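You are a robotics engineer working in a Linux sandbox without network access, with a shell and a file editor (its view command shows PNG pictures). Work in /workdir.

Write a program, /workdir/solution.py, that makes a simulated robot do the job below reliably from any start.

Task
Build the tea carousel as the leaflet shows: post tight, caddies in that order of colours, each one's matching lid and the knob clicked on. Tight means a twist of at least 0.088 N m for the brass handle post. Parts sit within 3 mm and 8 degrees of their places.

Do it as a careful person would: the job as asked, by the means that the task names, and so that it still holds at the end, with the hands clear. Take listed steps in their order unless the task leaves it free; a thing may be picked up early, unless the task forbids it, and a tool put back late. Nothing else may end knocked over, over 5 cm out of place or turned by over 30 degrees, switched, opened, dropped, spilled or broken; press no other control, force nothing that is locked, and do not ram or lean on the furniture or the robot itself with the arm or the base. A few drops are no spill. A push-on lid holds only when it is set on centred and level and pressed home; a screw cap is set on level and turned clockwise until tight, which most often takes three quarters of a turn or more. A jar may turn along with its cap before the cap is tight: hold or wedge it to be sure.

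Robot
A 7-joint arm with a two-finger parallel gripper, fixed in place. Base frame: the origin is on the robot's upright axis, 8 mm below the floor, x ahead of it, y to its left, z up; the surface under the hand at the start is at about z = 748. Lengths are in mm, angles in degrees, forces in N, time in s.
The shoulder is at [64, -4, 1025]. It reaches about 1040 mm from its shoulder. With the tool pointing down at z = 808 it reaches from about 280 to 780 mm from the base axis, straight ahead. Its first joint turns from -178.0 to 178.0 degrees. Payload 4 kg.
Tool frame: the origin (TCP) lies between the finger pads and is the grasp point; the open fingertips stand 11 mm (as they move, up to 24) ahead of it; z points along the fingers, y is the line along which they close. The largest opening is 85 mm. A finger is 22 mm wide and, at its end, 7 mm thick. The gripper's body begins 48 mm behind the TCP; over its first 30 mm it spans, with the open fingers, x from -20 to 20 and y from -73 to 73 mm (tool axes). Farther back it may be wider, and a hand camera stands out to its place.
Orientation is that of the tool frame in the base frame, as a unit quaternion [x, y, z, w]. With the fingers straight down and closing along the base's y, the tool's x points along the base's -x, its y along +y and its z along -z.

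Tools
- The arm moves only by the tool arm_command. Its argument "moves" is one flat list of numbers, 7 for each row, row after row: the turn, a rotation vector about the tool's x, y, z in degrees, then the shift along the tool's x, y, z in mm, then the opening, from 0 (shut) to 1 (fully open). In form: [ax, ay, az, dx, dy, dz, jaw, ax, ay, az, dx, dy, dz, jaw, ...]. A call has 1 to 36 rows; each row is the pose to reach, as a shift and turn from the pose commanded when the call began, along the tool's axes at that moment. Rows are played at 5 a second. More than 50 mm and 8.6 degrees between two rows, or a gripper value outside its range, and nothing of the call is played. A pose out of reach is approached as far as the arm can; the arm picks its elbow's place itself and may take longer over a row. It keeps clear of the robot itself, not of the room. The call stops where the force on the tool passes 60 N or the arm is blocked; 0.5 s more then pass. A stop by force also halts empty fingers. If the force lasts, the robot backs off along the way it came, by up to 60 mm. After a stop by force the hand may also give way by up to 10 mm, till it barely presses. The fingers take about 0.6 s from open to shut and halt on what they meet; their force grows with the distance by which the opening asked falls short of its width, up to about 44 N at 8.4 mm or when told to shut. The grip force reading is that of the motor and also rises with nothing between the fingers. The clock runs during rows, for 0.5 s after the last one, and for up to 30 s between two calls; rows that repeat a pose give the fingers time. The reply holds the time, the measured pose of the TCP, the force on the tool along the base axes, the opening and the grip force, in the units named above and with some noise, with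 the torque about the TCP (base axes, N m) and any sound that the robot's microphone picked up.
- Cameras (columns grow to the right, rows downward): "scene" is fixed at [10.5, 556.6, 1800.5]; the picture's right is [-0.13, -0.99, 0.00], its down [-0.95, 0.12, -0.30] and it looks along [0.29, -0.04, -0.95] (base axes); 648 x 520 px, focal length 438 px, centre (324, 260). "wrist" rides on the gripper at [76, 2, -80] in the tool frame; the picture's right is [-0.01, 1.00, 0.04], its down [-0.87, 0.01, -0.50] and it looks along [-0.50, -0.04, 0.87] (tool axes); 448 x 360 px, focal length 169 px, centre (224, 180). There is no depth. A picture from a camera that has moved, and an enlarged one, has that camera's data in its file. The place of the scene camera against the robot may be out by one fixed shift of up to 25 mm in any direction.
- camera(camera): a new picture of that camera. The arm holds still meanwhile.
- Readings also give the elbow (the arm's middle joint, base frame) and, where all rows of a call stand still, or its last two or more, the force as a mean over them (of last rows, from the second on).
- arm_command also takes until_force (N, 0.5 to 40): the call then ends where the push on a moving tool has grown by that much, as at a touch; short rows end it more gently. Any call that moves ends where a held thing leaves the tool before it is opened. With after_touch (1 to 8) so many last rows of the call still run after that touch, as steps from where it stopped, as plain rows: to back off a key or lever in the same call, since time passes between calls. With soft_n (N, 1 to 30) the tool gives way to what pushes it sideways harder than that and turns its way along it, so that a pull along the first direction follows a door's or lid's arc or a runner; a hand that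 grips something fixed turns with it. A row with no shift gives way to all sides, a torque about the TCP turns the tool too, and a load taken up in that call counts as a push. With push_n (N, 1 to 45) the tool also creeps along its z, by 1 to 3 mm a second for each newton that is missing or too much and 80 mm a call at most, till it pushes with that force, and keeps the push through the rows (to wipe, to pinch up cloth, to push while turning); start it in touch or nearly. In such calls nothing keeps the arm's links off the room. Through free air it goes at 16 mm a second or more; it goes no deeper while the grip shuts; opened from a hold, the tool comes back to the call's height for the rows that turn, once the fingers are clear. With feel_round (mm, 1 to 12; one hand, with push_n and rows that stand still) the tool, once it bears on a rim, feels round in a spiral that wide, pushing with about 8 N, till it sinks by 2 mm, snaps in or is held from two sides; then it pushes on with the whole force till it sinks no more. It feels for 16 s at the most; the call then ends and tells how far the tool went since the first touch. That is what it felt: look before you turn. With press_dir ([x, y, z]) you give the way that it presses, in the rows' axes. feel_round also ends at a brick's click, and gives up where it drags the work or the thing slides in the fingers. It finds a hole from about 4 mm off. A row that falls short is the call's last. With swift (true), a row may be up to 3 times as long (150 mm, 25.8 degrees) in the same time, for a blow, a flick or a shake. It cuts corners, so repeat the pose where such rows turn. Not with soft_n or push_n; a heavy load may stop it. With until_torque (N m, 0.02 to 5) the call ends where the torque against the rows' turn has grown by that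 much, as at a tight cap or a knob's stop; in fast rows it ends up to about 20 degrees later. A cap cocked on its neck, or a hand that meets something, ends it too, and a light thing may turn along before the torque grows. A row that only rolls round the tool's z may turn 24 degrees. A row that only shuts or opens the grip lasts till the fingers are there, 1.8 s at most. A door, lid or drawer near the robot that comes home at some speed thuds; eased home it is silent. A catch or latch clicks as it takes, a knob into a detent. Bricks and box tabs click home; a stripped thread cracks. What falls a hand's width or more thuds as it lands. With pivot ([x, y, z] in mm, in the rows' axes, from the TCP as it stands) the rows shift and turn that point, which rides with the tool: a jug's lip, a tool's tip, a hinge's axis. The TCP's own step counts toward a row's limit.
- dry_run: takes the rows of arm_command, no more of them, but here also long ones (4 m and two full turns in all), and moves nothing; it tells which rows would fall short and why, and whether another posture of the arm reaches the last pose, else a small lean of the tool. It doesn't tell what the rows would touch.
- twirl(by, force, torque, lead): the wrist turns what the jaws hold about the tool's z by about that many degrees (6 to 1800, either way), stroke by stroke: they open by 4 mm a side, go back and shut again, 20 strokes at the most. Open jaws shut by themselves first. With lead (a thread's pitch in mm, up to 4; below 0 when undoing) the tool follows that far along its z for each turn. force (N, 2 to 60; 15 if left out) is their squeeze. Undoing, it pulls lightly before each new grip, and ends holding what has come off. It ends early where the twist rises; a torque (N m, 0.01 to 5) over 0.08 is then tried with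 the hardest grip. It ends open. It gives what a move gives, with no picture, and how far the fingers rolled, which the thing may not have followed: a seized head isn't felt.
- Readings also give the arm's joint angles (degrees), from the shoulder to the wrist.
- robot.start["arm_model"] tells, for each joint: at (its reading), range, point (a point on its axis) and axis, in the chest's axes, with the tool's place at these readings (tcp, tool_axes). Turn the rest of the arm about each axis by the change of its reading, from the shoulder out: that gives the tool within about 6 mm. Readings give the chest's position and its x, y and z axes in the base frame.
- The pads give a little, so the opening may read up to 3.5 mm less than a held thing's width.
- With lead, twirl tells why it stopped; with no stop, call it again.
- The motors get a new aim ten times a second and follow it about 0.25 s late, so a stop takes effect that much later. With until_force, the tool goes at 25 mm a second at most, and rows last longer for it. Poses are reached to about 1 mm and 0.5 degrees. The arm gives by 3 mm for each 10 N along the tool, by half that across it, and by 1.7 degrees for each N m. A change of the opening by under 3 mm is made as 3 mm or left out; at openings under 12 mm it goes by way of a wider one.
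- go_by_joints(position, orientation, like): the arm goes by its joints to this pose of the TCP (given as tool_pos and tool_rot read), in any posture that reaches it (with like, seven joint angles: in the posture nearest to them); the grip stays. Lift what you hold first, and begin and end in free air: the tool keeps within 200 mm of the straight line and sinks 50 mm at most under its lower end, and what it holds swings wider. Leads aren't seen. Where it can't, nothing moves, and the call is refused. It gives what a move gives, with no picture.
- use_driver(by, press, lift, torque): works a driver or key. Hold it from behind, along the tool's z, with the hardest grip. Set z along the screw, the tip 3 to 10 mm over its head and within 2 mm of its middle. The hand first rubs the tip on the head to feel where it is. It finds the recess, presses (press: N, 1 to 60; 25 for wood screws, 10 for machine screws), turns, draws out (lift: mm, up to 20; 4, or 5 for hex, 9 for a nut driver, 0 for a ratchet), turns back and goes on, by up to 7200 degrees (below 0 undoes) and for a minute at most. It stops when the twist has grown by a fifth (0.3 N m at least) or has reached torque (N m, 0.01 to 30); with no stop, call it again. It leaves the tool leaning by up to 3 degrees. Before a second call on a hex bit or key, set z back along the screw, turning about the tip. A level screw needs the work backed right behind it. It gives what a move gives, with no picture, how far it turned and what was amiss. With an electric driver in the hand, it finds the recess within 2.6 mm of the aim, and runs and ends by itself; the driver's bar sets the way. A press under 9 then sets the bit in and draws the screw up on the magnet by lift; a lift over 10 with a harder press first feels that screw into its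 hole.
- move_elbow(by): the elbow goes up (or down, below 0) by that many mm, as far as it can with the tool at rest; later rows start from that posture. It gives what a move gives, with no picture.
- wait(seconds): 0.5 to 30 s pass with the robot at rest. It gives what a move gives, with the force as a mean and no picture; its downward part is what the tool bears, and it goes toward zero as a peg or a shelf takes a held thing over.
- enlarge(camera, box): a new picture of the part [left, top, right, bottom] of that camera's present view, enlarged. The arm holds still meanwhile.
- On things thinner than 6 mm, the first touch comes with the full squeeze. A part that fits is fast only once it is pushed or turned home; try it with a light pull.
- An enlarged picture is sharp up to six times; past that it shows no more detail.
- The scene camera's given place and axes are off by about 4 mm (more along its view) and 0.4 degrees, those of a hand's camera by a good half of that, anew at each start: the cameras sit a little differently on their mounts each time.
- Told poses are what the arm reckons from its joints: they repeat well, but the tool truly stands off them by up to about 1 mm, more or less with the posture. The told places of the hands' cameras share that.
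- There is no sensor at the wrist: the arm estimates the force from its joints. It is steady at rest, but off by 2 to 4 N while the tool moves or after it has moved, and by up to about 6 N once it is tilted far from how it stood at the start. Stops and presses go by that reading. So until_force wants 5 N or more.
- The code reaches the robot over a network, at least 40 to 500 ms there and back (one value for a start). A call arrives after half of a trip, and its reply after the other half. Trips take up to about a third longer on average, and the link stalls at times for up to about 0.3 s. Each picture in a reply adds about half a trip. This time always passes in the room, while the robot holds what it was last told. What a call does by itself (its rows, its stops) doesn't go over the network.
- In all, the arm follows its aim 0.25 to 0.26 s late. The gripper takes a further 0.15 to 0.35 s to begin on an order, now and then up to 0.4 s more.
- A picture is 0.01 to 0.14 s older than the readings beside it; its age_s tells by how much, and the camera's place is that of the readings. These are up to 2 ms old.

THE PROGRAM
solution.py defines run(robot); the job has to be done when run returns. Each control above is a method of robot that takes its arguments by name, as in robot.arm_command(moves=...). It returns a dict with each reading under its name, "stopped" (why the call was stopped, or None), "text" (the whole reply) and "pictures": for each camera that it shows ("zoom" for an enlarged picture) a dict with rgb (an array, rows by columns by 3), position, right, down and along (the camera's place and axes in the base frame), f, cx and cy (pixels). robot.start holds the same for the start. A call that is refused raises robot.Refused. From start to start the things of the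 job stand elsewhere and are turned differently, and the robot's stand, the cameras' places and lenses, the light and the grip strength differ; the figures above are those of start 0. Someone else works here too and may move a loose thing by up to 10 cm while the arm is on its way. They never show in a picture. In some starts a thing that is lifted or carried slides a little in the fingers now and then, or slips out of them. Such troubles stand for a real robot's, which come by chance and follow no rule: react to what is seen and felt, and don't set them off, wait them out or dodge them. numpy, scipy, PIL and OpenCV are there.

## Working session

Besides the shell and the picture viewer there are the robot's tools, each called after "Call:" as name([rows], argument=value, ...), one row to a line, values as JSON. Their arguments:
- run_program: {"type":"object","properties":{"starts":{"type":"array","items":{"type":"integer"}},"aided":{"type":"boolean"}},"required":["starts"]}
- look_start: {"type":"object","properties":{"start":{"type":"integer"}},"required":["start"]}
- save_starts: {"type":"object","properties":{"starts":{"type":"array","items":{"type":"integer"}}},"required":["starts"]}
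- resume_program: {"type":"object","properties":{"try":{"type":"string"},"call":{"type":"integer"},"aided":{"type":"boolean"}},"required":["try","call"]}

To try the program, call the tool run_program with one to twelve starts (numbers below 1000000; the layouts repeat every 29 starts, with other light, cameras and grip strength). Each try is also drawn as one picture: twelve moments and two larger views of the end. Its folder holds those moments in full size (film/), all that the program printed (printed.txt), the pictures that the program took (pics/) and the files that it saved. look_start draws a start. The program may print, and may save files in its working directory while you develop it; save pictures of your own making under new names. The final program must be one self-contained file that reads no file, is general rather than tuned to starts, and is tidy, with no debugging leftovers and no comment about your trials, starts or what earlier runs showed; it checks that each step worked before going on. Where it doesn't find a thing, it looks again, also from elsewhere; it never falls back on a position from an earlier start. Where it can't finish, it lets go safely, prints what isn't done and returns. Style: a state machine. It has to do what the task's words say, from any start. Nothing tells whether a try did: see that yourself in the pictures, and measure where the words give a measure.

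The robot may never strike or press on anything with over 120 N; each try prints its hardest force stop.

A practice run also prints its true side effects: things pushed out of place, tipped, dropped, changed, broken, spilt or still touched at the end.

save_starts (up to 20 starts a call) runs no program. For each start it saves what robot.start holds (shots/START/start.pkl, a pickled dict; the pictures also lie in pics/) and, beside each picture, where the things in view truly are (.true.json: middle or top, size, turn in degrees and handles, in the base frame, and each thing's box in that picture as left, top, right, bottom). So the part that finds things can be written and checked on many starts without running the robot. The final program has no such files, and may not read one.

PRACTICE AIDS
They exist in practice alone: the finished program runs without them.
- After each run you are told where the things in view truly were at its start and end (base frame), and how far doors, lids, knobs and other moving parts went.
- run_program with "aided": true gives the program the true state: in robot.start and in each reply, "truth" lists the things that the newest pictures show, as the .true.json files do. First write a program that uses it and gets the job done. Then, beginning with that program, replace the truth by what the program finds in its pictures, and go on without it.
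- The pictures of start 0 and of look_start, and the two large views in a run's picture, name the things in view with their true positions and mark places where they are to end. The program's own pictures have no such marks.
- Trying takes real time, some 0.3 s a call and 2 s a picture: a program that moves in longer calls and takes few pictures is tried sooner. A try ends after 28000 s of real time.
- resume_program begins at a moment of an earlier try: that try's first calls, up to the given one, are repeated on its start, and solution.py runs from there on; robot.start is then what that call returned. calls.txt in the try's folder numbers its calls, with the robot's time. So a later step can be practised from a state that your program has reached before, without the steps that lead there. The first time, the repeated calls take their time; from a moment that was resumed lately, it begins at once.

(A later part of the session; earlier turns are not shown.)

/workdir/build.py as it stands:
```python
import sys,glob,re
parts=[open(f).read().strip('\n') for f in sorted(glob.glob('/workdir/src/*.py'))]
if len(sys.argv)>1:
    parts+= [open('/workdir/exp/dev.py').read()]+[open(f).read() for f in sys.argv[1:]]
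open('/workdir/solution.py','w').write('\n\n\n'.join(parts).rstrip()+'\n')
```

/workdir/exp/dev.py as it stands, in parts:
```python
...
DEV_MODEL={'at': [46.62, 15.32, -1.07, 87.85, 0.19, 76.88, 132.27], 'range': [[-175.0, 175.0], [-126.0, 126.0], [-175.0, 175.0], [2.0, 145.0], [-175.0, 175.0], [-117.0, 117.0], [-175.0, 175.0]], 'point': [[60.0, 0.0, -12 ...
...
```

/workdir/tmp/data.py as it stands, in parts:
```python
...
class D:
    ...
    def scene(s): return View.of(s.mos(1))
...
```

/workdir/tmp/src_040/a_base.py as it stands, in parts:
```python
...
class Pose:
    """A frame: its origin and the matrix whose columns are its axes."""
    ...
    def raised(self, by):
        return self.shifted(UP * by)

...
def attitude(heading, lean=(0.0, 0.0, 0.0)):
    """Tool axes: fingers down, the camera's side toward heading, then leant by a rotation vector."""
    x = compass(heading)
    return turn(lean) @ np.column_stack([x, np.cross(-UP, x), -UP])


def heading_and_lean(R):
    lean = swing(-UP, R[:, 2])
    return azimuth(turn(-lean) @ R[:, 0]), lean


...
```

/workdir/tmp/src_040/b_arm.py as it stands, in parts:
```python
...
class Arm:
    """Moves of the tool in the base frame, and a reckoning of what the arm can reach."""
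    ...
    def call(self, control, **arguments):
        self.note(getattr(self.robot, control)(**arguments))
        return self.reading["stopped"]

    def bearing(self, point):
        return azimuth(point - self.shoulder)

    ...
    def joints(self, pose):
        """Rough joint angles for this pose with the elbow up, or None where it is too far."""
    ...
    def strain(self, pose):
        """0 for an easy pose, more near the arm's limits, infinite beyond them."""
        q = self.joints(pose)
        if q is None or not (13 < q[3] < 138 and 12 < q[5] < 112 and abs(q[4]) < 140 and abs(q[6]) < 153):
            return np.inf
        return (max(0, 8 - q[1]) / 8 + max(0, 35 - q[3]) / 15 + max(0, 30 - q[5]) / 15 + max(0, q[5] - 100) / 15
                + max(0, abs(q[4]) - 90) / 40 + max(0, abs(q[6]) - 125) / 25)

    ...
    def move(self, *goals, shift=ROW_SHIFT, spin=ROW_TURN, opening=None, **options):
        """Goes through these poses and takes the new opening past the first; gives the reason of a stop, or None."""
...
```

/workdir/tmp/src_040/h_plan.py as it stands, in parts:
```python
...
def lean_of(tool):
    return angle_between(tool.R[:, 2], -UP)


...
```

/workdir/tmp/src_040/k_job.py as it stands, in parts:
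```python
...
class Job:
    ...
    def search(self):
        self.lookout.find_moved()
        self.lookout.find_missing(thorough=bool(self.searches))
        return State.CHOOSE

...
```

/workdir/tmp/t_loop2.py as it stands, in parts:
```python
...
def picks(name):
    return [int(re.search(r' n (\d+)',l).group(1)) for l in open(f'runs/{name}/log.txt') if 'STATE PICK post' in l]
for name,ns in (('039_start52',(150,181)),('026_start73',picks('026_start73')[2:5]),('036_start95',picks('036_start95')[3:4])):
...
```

```bash
cd /workdir && cat > exp/stuck.py <<'E'
def run(robot):
    robot.start.setdefault('arm_model',DEV_MODEL)
    arm=Arm(robot); arm.jaw=0
    def show(w):
        r=arm.reading; q=arm.joints(arm.pose)
        print(w,r['tool_pos'],np.round(r['joint angles']).tolist(),'model',None if q is None else q.round().tolist(),round(arm.strain(arm.pose),1),'lean',round(lean_of(arm.pose)),r['stopped'],[l for l in r['text'].split('\n') if 'reach' in l or 'elbow' in l])
    def tr(w,f):
        try: f(); show(w)
        except Exception as e: print(w,'EXC',e)
    show('start'); p0=arm.pose
    tr('elbow',lambda:arm.call('move_elbow',by=150))
    tr('elbow',lambda:arm.call('move_elbow',by=150))
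    tr('down',lambda:arm.move(arm.pose.raised(-30)))
    tr('up',lambda:arm.move(arm.pose.raised(60)))
    up=Pose(arm.pose.p,attitude(heading_and_lean(arm.pose.R)[0]))
    tr('upright',lambda:arm.move(up))
    tr('elbow',lambda:arm.call('move_elbow',by=150))
    tr('back',lambda:arm.move(p0))
    tr('upright',lambda:arm.move(up))
    hi=Pose(np.array([40,480,1050.]),attitude(arm.bearing(np.array([40,480,0.]))))
    tr('hi',lambda:arm.move(hi))
    g=hi.raised(20)
    tr('joints',lambda:arm.call('go_by_joints',position=[float(v) for v in g.p],orientation=[float(v) for v in Rotation.from_matrix(g.R).as_quat()],like=[float(v) for v in arm.joints(g)]))
    tr('upright',lambda:arm.move(up))
    tr('back',lambda:arm.move(p0))
E
python3 build.py exp/stuck.py; python3 - <<'E'
import json,glob,re,numpy as np
c={}
for f in glob.glob('/workdir/runs/*/pics/000_scene.json')+glob.glob('/workdir/shots/*/pics/*scene.json'):
    if f.endswith('true.json'): continue
    j=json.load(open(f)); n=int(re.search(r'(?:start|shots/)(\d+)/',f).group(1)); c[n]=(round(np.degrees(np.arccos(-j['along'][2]))),np.round(j['position']).astype(int).tolist(),round(j['f']))
print(len(c),np.histogram([v[0] for v in c.values()],[0,10,20,25,30,35,40,45,90])[0])
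for n,v in sorted(c.items(),key=lambda x:-x[1][0])[:12]: print(n,n%29,v)
E
cat runs/03[679]_start*/log.txt runs/041*/log.txt | grep -o "out of reach.*" | sed -E 's/.*\(row [0-9]+: ([^;]*);.*/\1/' | sort | uniq -c; grep -c "out of reach" runs/03[79]_start*/log.txt | tr '\n' ' ' | sed 's/runs\///g; s/\/log.txt//g'
```

```text
143 [19 90 27  1  0  2  0  4]
383 6 (54, [259, -239, 1341], 699)
79 21 (48, [441, -497, 1677], 714)
117 1 (45, [-49, 638, 1532], 665)
386 9 (45, [-468, 645, 1495], 542)
2 2 (38, [-191, 905, 1538], 557)
358 10 (36, [445, -74, 1593], 585)
65 7 (25, [-59, 239, 1732], 684)
44 15 (24, [-88, 343, 1781], 615)
61 3 (22, [-215, 619, 2050], 714)
124 8 (22, [381, 109, 1752], 539)
119 3 (22, [-97, 528, 1730], 535)
26 26 (22, [-273, 470, 2120], 714)
     30 the arm would meet the robot's body
037_start100:0 037_start102:0 037_start117:0 037_start119:0 037_start124:0 037_start131:0 037_start87:0 037_start91:0 037_start98:0 037_start99:0 039_start17:0 039_start45:0 039_start46:0 039_start47:0 039_start48:0 039_start49:0 039_start51:0 039_start52:0 039_start53:0 
```

Call:
resume_program(try="040_start28", call=123)

```text
start 28: the program ran to its end; ended at 348 s after 12 calls; force stops 0; side effects: tea post is still touched; picture: runs/043_start28/film.png
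truly, at the start (base frame, mm): marble carousel foot middle [200.0, 526.0, 790.0], turned -58.0 degrees; steel bearing middle [-129.0, 668.0, 752.0], turned -144.0 degrees; wooden turntable middle [44.0, 709.0, 770.0], turned 82.0 degrees; green tea caddy middle [305.0, 195.0, 773.0], turned 136.0 degrees; yellow tea caddy middle [259.0, 273.0, 778.0], turned 15.0 degrees; red tea caddy middle [351.0, 588.0, 778.0], turned 130.0 degrees; blue tea caddy middle [526.0, 429.0, 778.0], turned -119.0 degrees; white tea caddy middle [375.0, 422.0, 778.0], turned -67.0 degrees; black tea caddy middle [399.0, 510.0, 778.0], turned 79.0 degrees; brass handle post middle [5.0, 521.0, 760.0], turned -49.0 degrees; wooden knob middle [278.0, 636.0, 764.0], turned 0.0 degrees; green caddy lid middle [254.0, 401.0, 756.0], turned -154.0 degrees; yellow caddy lid middle [540.0, 323.0, 747.0], turned -110.0 degrees; red caddy lid middle [440.0, 468.0, 756.0], turned 129.0 degrees; blue caddy lid middle [135.0, 383.0, 756.0], turned -111.0 degrees; white caddy lid middle [423.0, 183.0, 747.0], turned -17.0 degrees
truly, at the end (base frame, mm): marble carousel foot middle [199.0, 525.0, 790.0], turned -58.0 degrees; wooden turntable middle [198.0, 525.0, 797.0], turned 8.0 degrees; green tea caddy middle [305.0, 195.0, 773.0], turned 136.0 degrees; yellow tea caddy middle [259.0, 273.0, 778.0], turned 15.0 degrees; red tea caddy middle [351.0, 588.0, 778.0], turned 130.0 degrees; blue tea caddy middle [526.0, 429.0, 778.0], turned -119.0 degrees; white tea caddy middle [375.0, 422.0, 778.0], turned -67.0 degrees; black tea caddy middle [399.0, 510.0, 778.0], turned 79.0 degrees; brass handle post middle [-79.0, 625.0, 874.0], turned -152.0 degrees; wooden knob middle [278.0, 636.0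, 764.0], turned 0.0 degrees; green caddy lid middle [254.0, 401.0, 756.0], turned -154.0 degrees; yellow caddy lid middle [540.0, 323.0, 747.0], turned -110.0 degrees; red caddy lid middle [440.0, 468.0, 756.0], turned 129.0 degrees; blue caddy lid middle [135.0, 383.0, 756.0], turned -111.0 degrees; white caddy lid middle [423.0, 183.0, 747.0], turned -17.0 degrees; black caddy lid middle [187.0, 358.0, 756.0], turned 93.0 degrees
start [-95.9, 619.3, 879.7] [108.0, 76.0, -59.0, 47.0, -84.0, -111.0, 48.0] model [125.0, 65.0, 0.0, 48.0, 47.0, 88.0, -123.0] 0.0 lean 50 None ['elbow: [-58.0, 389.0, 1134.9]', "out of reach, approached as far as the arm can: row 29 (row 29: the arm would meet the robot's body; short by 5.0 mm and 4.0 degrees)"]
elbow [-95.8, 619.5, 879.6] [108.0, 76.0, -59.0, 47.0, -84.0, -111.0, 48.0] model [125.0, 65.0, 0.0, 48.0, 47.0, 88.0, -123.0] 0.0 lean 50 None ['elbow: [-58.0, 389.0, 1134.9]', 'out of reach, approached as far as the arm can: row 1']
elbow [-95.8, 619.4, 879.4] [108.0, 76.0, -59.0, 47.0, -84.0, -111.0, 48.0] model [125.0, 65.0, 0.0, 48.0, 47.0, 88.0, -123.0] 0.0 lean 50 None ['elbow: [-58.0, 389.0, 1134.9]', 'out of reach, approached as far as the arm can: row 1']
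down [-95.8, 619.3, 849.6] [108.0, 77.0, -56.0, 48.0, -85.0, -109.0, 46.0] model [125.0, 67.0, 0.0, 49.0, 47.0, 86.0, -125.0] 0.0 lean 50 None ['elbow: [-61.1, 391.0, 1122.9]']
up [-95.7, 620.0, 909.3] [108.0, 73.0, -59.0, 46.0, -84.0, -113.0, 51.0] model [125.0, 63.0, 0.0, 47.0, 47.0, 90.0, -121.0] 0.0 lean 50 None ['elbow: [-58.8, 382.9, 1151.1]']
upright [-95.4, 619.5, 910.5] [84.0, 68.0, -77.0, 48.0, -115.0, -95.0, 62.0] model [104.0, 52.0, 0.0, 50.0, -0.0, 78.0, -91.0] 0.0 lean 0 None ['elbow: [112.0, 384.9, 1187.2]']
elbow [-95.5, 619.8, 909.6] [100.0, 52.0, -9.0, 50.0, -173.0, -78.0, 85.0] model [104.0, 52.0, 0.0, 50.0, -0.0, 78.0, -91.0] 0.0 lean 0 None ['elbow: [5.2, 327.9, 1282.2]', 'out of reach, approached as far as the arm can: row 1']
back [-96.4, 618.9, 880.0] [108.0, 76.0, -59.0, 47.0, -84.0, -112.0, 49.0] model [125.0, 65.0, 0.0, 48.0, 47.0, 88.0, -123.0] 0.0 lean 50 None ['elbow: [-59.9, 387.9, 1135.1]']
upright [-95.3, 620.0, 909.3] [84.0, 69.0, -78.0, 49.0, -114.0, -95.0, 61.0] model [104.0, 52.0, 0.0, 50.0, -0.0, 78.0, -92.0] 0.0 lean 0 None ['elbow: [112.9, 385.9, 1183.1]']
hi [40.6, 480.5, 1050.2] [56.0, 52.0, -93.0, 74.0, -126.0, -103.0, 138.0] model [93.0, 24.0, 0.0, 75.0, 0.0, 81.0, -0.0] 0.0 lean 0 None ['elbow: [254.9, 266.1, 1287.1]']
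joints EXC it found no way there; nothing moved
upright [-96.7, 620.9, 910.8] [85.0, 64.0, -66.0, 49.0, -125.0, -90.0, 65.0] model [104.0, 52.0, 0.0, 50.0, -0.0, 78.0, -91.0] 0.0 lean 1 None ['elbow: [103.1, 373.8, 1213.0]']
back [-96.2, 618.8, 879.8] [108.0, 76.0, -59.0, 47.0, -84.0, -111.0, 48.0] model [125.0, 65.0, 0.0, 48.0, 47.0, 88.0, -123.0] 0.0 lean 50 None ['elbow: [-60.0, 388.2, 1135.0]']
```

```bash
cd /workdir; python3 - <<'E'
import glob,re,numpy as np
for f in sorted(glob.glob('/workdir/runs/0[234]*/log.txt')):
    st='';rows=[]
    for l in open(f):
        if l.startswith('# STATE'): st=' '.join(l.split()[2:4])
        m=re.search(r' q \[([^\]]*)\]',l)
        if m: rows.append((int(l.split()[0]),st,[int(v) for v in m.group(1).split(',')]))
    if len(rows)<150: continue
    q=np.array([r[2] for r in rows]); k=np.abs(q[:,5]).argmin(); neg=np.flatnonzero(q[:,5]<0)
    if len(neg) or abs(q[k,5])<20 or np.abs(q[:,4]).max()>120: print(f[14:-8],'neg',len(neg),'/',len(q),rows[neg[0]] if len(neg) else '','min',rows[k],'j5max',np.abs(q[:,4]).max(),'j3',q[:,2].min(),q[:,2].max())
E
sed -n 108,122p runs/040_start28/calls.txt | tr '\n' ';'; cat > exp/stuck.py <<'E'
def run(robot):
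    robot.start.setdefault('arm_model',DEV_MODEL)
    arm=Arm(robot); print(robot.start['text']); print(arm.joints(arm.pose).round(),lean_of(arm.pose))
E
python3 build.py exp/stuck.py
```

```text
021_start10 neg 0 / 535  min (449, 'RECOVER red', [9, 59, -41, 87, 20, 28, 45]) j5max 123 j3 -119 64
021_start37 neg 0 / 567  min (480, 'PUT_ASIDE white', [33, 61, -48, 96, 23, 17, 44]) j5max 82 j3 -110 68
021_start44 neg 0 / 623  min (696, 'PICK black', [47, 38, -8, 115, 17, 18, -25]) j5max 67 j3 -60 46
026_start65 neg 0 / 547  min (636, 'TURN white', [31, 42, -34, 114, -2, 11, -124]) j5max 93 j3 -94 70
026_start70 neg 0 / 544  min (718, 'TURN blue', [18, 48, -46, 114, 40, 15, -41]) j5max 87 j3 -117 70
026_start71 neg 0 / 545  min (311, 'TURN yellow', [11, 39, -8, 106, -15, 18, -136]) j5max 79 j3 -76 66
026_start73 neg 0 / 803  min (1001, 'TURN green', [49, 42, -19, 105, -6, 10, -146]) j5max 96 j3 -120 55
036_start94 neg 0 / 534  min (685, 'TURN blue', [45, 38, -14, 114, -50, 18, -78]) j5max 81 j3 -68 72
036_start95 neg 0 / 597  min (486, 'TURN white', [56, 36, -2, 109, 6, 15, -68]) j5max 86 j3 -87 58
036_start97 neg 0 / 492  min (118, 'PICK post', [109, 41, 5, 108, 104, 23, 44]) j5max 122 j3 -120 64
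037_start100 neg 0 / 468  min (453, 'TURN red', [16, 39, -16, 109, 40, 17, -39]) j5max 73 j3 -79 67
037_start102 neg 0 / 542  min (605, 'TURN black', [47, 42, -21, 104, 2, 11, -153]) j5max 88 j3 -116 54
037_start119 neg 0 / 533  min (351, 'TURN red', [68, 40, 1, 105, -20, 17, -117]) j5max 79 j3 -77 63
037_start124 neg 0 / 606  min (511, 'TURN blue', [55, 37, -6, 108, 23, 17, -89]) j5max 90 j3 -77 62
039_start17 neg 0 / 472  min (573, 'TURN white', [25, 45, -40, 115, 30, 10, -36]) j5max 89 j3 -86 69
039_start45 neg 0 / 481  min (551, 'TURN black', [57, 37, -2, 111, -30, 16, -125]) j5max 74 j3 -66 70
039_start47 neg 0 / 551  min (646, 'TURN black', [67, 35, 3, 110, -4, 16, 0]) j5max 93 j3 -82 78
039_start48 neg 0 / 455  min (307, 'TURN blue', [35, 37, -16, 110, -11, 18, -132]) j5max 78 j3 -68 71
041_start28 neg 5 / 495 (116, 'PICK post', [40, 52, -55, 120, -57, -6, -62]) min (116, 'PICK post', [40, 52, -55, 120, -57, -6, -62]) j5max 85 j3 -70 71
108 278.9 s arm_command;109 283.4 s arm_command;110 284.8 s arm_command;111 286.6 s arm_command;112 288.5 s arm_command;113 291.2 s arm_command;114 291.3 s enlarge;115 292.2 s enlarge;116 300.9 s arm_command;117 300.9 s enlarge;118 305.2 s arm_command;119 306.4 s arm_command;120 308.2 s arm_command;121 310.0 s arm_command;122 310.0 s enlarge;
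```

Call:
resume_program(try="040_start28", call=121)

```text
start 28: the program ran to its end; ended at 310 s after 0 calls; force stops 0; side effects: tea post is still touched; picture: runs/044_start28/film.png
truly, at the start (base frame, mm): marble carousel foot middle [200.0, 526.0, 790.0], turned -58.0 degrees; steel bearing middle [-129.0, 668.0, 752.0], turned -144.0 degrees; wooden turntable middle [44.0, 709.0, 770.0], turned 82.0 degrees; green tea caddy middle [305.0, 195.0, 773.0], turned 136.0 degrees; yellow tea caddy middle [259.0, 273.0, 778.0], turned 15.0 degrees; red tea caddy middle [351.0, 588.0, 778.0], turned 130.0 degrees; blue tea caddy middle [526.0, 429.0, 778.0], turned -119.0 degrees; white tea caddy middle [375.0, 422.0, 778.0], turned -67.0 degrees; black tea caddy middle [399.0, 510.0, 778.0], turned 79.0 degrees; brass handle post middle [5.0, 521.0, 760.0], turned -49.0 degrees; wooden knob middle [278.0, 636.0, 764.0], turned 0.0 degrees; green caddy lid middle [254.0, 401.0, 756.0], turned -154.0 degrees; yellow caddy lid middle [540.0, 323.0, 747.0], turned -110.0 degrees; red caddy lid middle [440.0, 468.0, 756.0], turned 129.0 degrees; blue caddy lid middle [135.0, 383.0, 756.0], turned -111.0 degrees; white caddy lid middle [423.0, 183.0, 747.0], turned -17.0 degrees
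truly, at the end (base frame, mm): marble carousel foot middle [199.0, 525.0, 790.0], turned -58.0 degrees; wooden turntable middle [198.0, 525.0, 797.0], turned 8.0 degrees; green tea caddy middle [305.0, 195.0, 773.0], turned 136.0 degrees; red tea caddy middle [351.0, 588.0, 778.0], turned 130.0 degrees; blue tea caddy middle [526.0, 429.0, 778.0], turned -119.0 degrees; white tea caddy middle [375.0, 422.0, 778.0], turned -67.0 degrees; black tea caddy middle [399.0, 510.0, 778.0], turned 79.0 degrees; brass handle post middle [3.0, 519.0, 784.0], turned -120.0 degrees; wooden knob middle [278.0, 636.0, 764.0], turned 0.0 degrees; green caddy lid middle [254.0, 401.0, 756.0], turned -154.0 degrees; yellow caddy lid middle [540.0, 323.0, 747.0], turned -110.0 degrees; red caddy lid middle [440.0, 468.0, 756.0], turned 129.0 degrees; tea carousel board middle [198.0, 528.0, 744.0], turned -42.0 degrees
t: 310.0
tool_pos: [7.8, 513.5, 801.8]
tool_rot: [0.854, -0.374, -0.331, -0.147]
force: [0.6, -1.1, -2.5]
mean force: [0.6, -1.08, -2.47]
moment: [0.28, 0.41, -0.4]
gripper_width: 21.3
gripper_force: 72.4
joint angles: [39.6, 60.6, -55.9, 120.4, -48.5, -10.9, -64.1]
elbow: [346.1, 225.9, 1235.9]
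joints allow a turn about the tool's z of: [150.0, -360.0]
chest position: [0.1, 0.0, 1024.9]
chest axes: [[1.0, 0.0, 0.0], [0.0, 1.0, 0.0], [0.0, 0.0, 1.0]]
[  76.   43.    0.  122. -106.   36.  -22.] 42.45948017713723
```

```bash
cd /workdir && ls && wc -l src/*.py
```

```text
build.py
exp
pics
runs
shots
solution.py
src
start0
tmp
   135 src/a_base.py
   134 src/b_arm.py
   250 src/c_shapes.py
   189 src/d_view.py
   141 src/d_zfind.py
    60 src/e_eye.py
   117 src/f_leaflet.py
   217 src/g_bench.py
   267 src/h_plan.py
   196 src/i_hand.py
   315 src/j_look.py
   417 src/k_job.py
  2438 total
```

```bash
cd /workdir && cat src/a_base.py src/b_arm.py
```

```text
"""Builds the tea carousel: a state machine that looks, grips, sets and checks part by part.

Lengths are in mm, angles in degrees, forces in N; places are in the robot's base frame.
"""
from collections import Counter, defaultdict
from copy import copy
from dataclasses import dataclass, replace
from enum import Enum, auto
from functools import lru_cache, reduce
from itertools import product, takewhile

import cv2
import numpy as np
from scipy import ndimage
from scipy.optimize import least_squares, linear_sum_assignment
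from scipy.spatial.transform import Rotation

UP = np.array([0.0, 0.0, 1.0])


class Setback(Exception):
    """A step did not work out; the state machine may look again and repeat it."""


# ---------------------------------------------------------------- geometry

def unit(v):
    v = np.asarray(v, float)
    return v / np.maximum(np.linalg.norm(v, axis=-1, keepdims=True), 1e-12)


def length(v):
    return float(np.linalg.norm(v))


def flat(v):
    return np.array([v[0], v[1], 0.0])


def wrap(angle):
    return (angle + 180.0) % 360.0 - 180.0


def compass(angle):
    """The level unit vector(s) at this azimuth."""
    a = np.radians(angle)
    return np.stack([np.cos(a), np.sin(a), np.zeros_like(a)], -1)


def azimuth(v):
    return float(np.degrees(np.arctan2(v[1], v[0])))


def angle_between(a, b):
    return float(np.degrees(np.arccos(np.clip(unit(a) @ unit(b), -1, 1))))


def turn(vector):
    """The rotation matrix of a rotation vector in degrees."""
    return cv2.Rodrigues(np.radians(np.asarray(vector, float)))[0]


def turn_vector(matrix):
    return Rotation.from_matrix(matrix).as_rotvec(degrees=True)


def swing(a, b):
    """The shortest rotation vector that takes direction a to direction b."""
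    axis = np.cross(a, b)
    if length(axis) < 1e-9:
        axis = across(a)[0]
    return unit(axis) * angle_between(a, b)


def across(axis):
    """Two unit vectors that make a right-handed frame with this axis."""
    seed = np.array([1.0, 0, 0]) if abs(axis[2]) > 0.7 else UP
    first = unit(seed - axis * (seed @ axis))
    return first, np.cross(axis, first)


@dataclass
class Pose:
    """A frame: its origin and the matrix whose columns are its axes."""
    p: np.ndarray
    R: np.ndarray

    def outward(self, points):
        return np.asarray(points, float) @ self.R.T + self.p

    def inward(self, points):
        return (np.asarray(points, float) - self.p) @ self.R

    def __matmul__(self, other):
        return Pose(self.outward(other.p), self.R @ other.R)

    def inverse(self):
        return Pose(-self.p @ self.R, self.R.T)

    def shifted(self, by):
        return Pose(self.p + by, self.R)

    def raised(self, by):
        return self.shifted(UP * by)

    def at_height(self, z):
        return self.raised(z - self.p[2])

    def turned(self, vector, about):
        R = turn(vector)
        return Pose(about + R @ (self.p - about), R @ self.R)


def attitude(heading, lean=(0.0, 0.0, 0.0)):
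    """Tool axes: fingers down, the camera's side toward heading, then leant by a rotation vector."""
    x = compass(heading)
    return turn(lean) @ np.column_stack([x, np.cross(-UP, x), -UP])


def heading_and_lean(R):
    lean = swing(-UP, R[:, 2])
    return azimuth(turn(-lean) @ R[:, 0]), lean


def cheapest(options, surcharge):
    """Of (cost, option) pairs, the one that costs least with its surcharge, which is only reckoned where needed."""
    best = np.inf, None
    for cost, option in sorted(options, key=lambda pair: pair[0]):
        if cost >= best[0]:
            break
        cost += surcharge(option)
        if cost < best[0]:
            best = cost, option
    return best

# ---------------------------------------------------------------- the arm

FULL_OPENING = 85.0
ROW_SHIFT, ROW_TURN, MOST_ROWS = 45.0, 8.0, 36


class Arm:
    """Moves of the tool in the base frame, and a reckoning of what the arm can reach."""

    def __init__(self, robot):
        self.robot = robot
        self.clicked = False
        self.note(robot.start)
        self.jaw = min(self.width, FULL_OPENING)
        model = robot.start["arm_model"]
        points = np.array(model["point"]) + robot.start["chest position"]
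        tcp = np.array(model["tcp"]) + robot.start["chest position"]
        self.shoulder = np.array([points[0][0], points[0][1], points[1][2]])
        self.upper = length(points[3] - points[1])
        self.fore = length(points[5] - points[3])
        self.hand = length(tcp - points[5])

    def note(self, reading):
        self.reading = reading
        self.pose = Pose(np.array(reading["tool_pos"], float), Rotation.from_quat(reading["tool_rot"]).as_matrix())
        self.width = float(reading["gripper_width"])
        self.force = np.array(reading.get("mean force", reading["force"]), float)
        self.twist = float(reading["moment"][2])
        self.roll = float(reading["joint angles"][6])
        sounds = " ".join(line for line in reading.get("text", "").splitlines() if line.startswith("heard"))
        self.clicked |= "snap" in sounds or "click" in sounds

    def call(self, control, **arguments):
        self.note(getattr(self.robot, control)(**arguments))
        return self.reading["stopped"]

    def bearing(self, point):
        return azimuth(point - self.shoulder)

    def wrist(self, pose):
        return pose.p - pose.R[:, 2] * self.hand

    def within_reach(self, pose):
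        """The pose, drawn in toward the shoulder as far as the arm's length demands."""
        to_wrist = self.wrist(pose) - self.shoulder
        most = np.sqrt(max((self.upper + self.fore - 3.0) ** 2 - to_wrist[2] ** 2, 1.0))
        return pose.shifted(-unit(flat(to_wrist)) * max(0.0, length(flat(to_wrist)) - most))

    def joints(self, pose):
        """Rough joint angles for this pose with the elbow up, or None where it is too far."""
        to_wrist = self.wrist(pose) - self.shoulder
        span = length(to_wrist)
        if not abs(self.upper - self.fore) < span < self.upper + self.fore:
            return None
        out = unit(flat(to_wrist))
        side = np.array([-out[1], out[0], 0.0])
        at_shoulder = np.arccos((self.upper ** 2 + span ** 2 - self.fore ** 2) / (2 * self.upper * span))
        at_elbow = np.arccos((span ** 2 - self.upper ** 2 - self.fore ** 2) / (2 * self.upper * self.fore))
        pitch = np.arccos(to_wrist[2] / span) - at_shoulder
        forearm = out * np.sin(pitch + at_elbow) + UP * np.cos(pitch + at_elbow)
        under = out * np.cos(pitch + at_elbow) - UP * np.sin(pitch + at_elbow)
        x, y, z = pose.R.T
        twist = np.arctan2(z @ side, z @ under)
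        hinge = side * np.cos(twist) - under * np.sin(twist)
        bend = np.arccos(np.clip(z @ forearm, -1, 1))
        roll = np.arctan2(x @ hinge, -y @ hinge)
        return np.degrees([np.arctan2(out[1], out[0]), pitch, 0.0, at_elbow, -twist, bend, roll])

    def strain(self, pose):
        """0 for an easy pose, more near the arm's limits, infinite beyond them."""
        q = self.joints(pose)
        if q is None or not (13 < q[3] < 138 and 12 < q[5] < 112 and abs(q[4]) < 140 and abs(q[6]) < 153):
            return np.inf
        return (max(0, 8 - q[1]) / 8 + max(0, 35 - q[3]) / 15 + max(0, 30 - q[5]) / 15 + max(0, q[5] - 100) / 15
                + max(0, abs(q[4]) - 90) / 40 + max(0, abs(q[6]) - 125) / 25)

    def between(self, a, b, shift=ROW_SHIFT, spin=ROW_TURN):
        """Poses from a (left out) to b on a straight line, never rolling through the wrist's stop."""
        (head_a, lean_a), (head_b, lean_b) = heading_and_lean(a.R), heading_and_lean(b.R)
        roll = wrap(head_b - head_a)

        def path(shares):
            return [self.within_reach(Pose(a.p + (b.p - a.p) * t,
                                           attitude(head_a + roll * t, lean_a + (lean_b - lean_a) * t)))
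                    for t in shares]

        wrist = np.unwrap([q[6] for q in map(self.joints, path(np.linspace(0, 1, 13))) if q is not None], period=360)
        if len(wrist) and abs(wrist[-1]) > 180:
            roll -= 360 * np.sign(wrist[-1])
        tipped = length(lean_b - lean_a)
        rows = max(length(b.p - a.p) / shift, (np.hypot(roll, tipped) + 0.4 * min(abs(roll), tipped)) / spin)
        steps = [0.3] if rows <= 0.3 else [0.3, 0.3] if rows <= 0.6 else [0.4, *[1.0] * int(np.ceil(rows - 0.8)), 0.4]
        return path(np.cumsum(steps) / np.sum(steps))

    def move(self, *goals, shift=ROW_SHIFT, spin=ROW_TURN, opening=None, **options):
        """Goes through these poses and takes the new opening past the first; gives the reason of a stop, or None."""
        steps, last = [], self.pose
        for goal in goals:
            steps += [(pose, self.jaw) for pose in self.between(last, goal, shift, spin)]
            last, self.jaw = goal, self.jaw if opening is None else min(opening, FULL_OPENING)
        steps += [(last, self.jaw)] * 2
        for first in range(0, len(steps) - 1, MOST_ROWS - 1):
            moves = [float(v) for pose, jaw in steps[first:first + MOST_ROWS]
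                     for v in (*turn_vector(self.pose.R.T @ pose.R), *self.pose.inward(pose.p), jaw / FULL_OPENING)]
            stopped = self.call("arm_command", moves=moves, **options)
            if stopped:
                return stopped
        return None

    def go(self, *goals, tolerance=4.0, **options):
        """A move through free air, which has to arrive."""
        stopped = self.move(*goals, **options)
        if not stopped and not self.is_at(goals[-1], 1.5):
            stopped = self.move(goals[-1])
        if stopped or not self.is_at(goals[-1], tolerance):
            raise Setback(stopped or "the arm fell short of its aim")

    def is_at(self, pose, tolerance):
        return max(length(pose.p - self.pose.p), length(turn_vector(self.pose.R.T @ pose.R))) < tolerance

    def stay(self, count=2, **options):
        return self.call("arm_command", moves=[0, 0, 0, 0, 0, 0, self.jaw / FULL_OPENING] * count, **options)

    def set_jaw(self, opening):
        self.jaw = float(np.clip(opening, 0, FULL_OPENING))
        return self.stay(3)

    def roll_by(self, angle, advance=0.0, step=22.0):
        """Rolls about the tool's own axis, clockwise as seen from the wrist, and goes along it meanwhile."""
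        count = int(abs(angle) / step) + 1
        moves = [float(v) for t in np.arange(1, count + 1) / count
                 for v in (0, 0, angle * t, 0, 0, advance * t, self.jaw / FULL_OPENING)]
        return self.call("arm_command", moves=moves)
```

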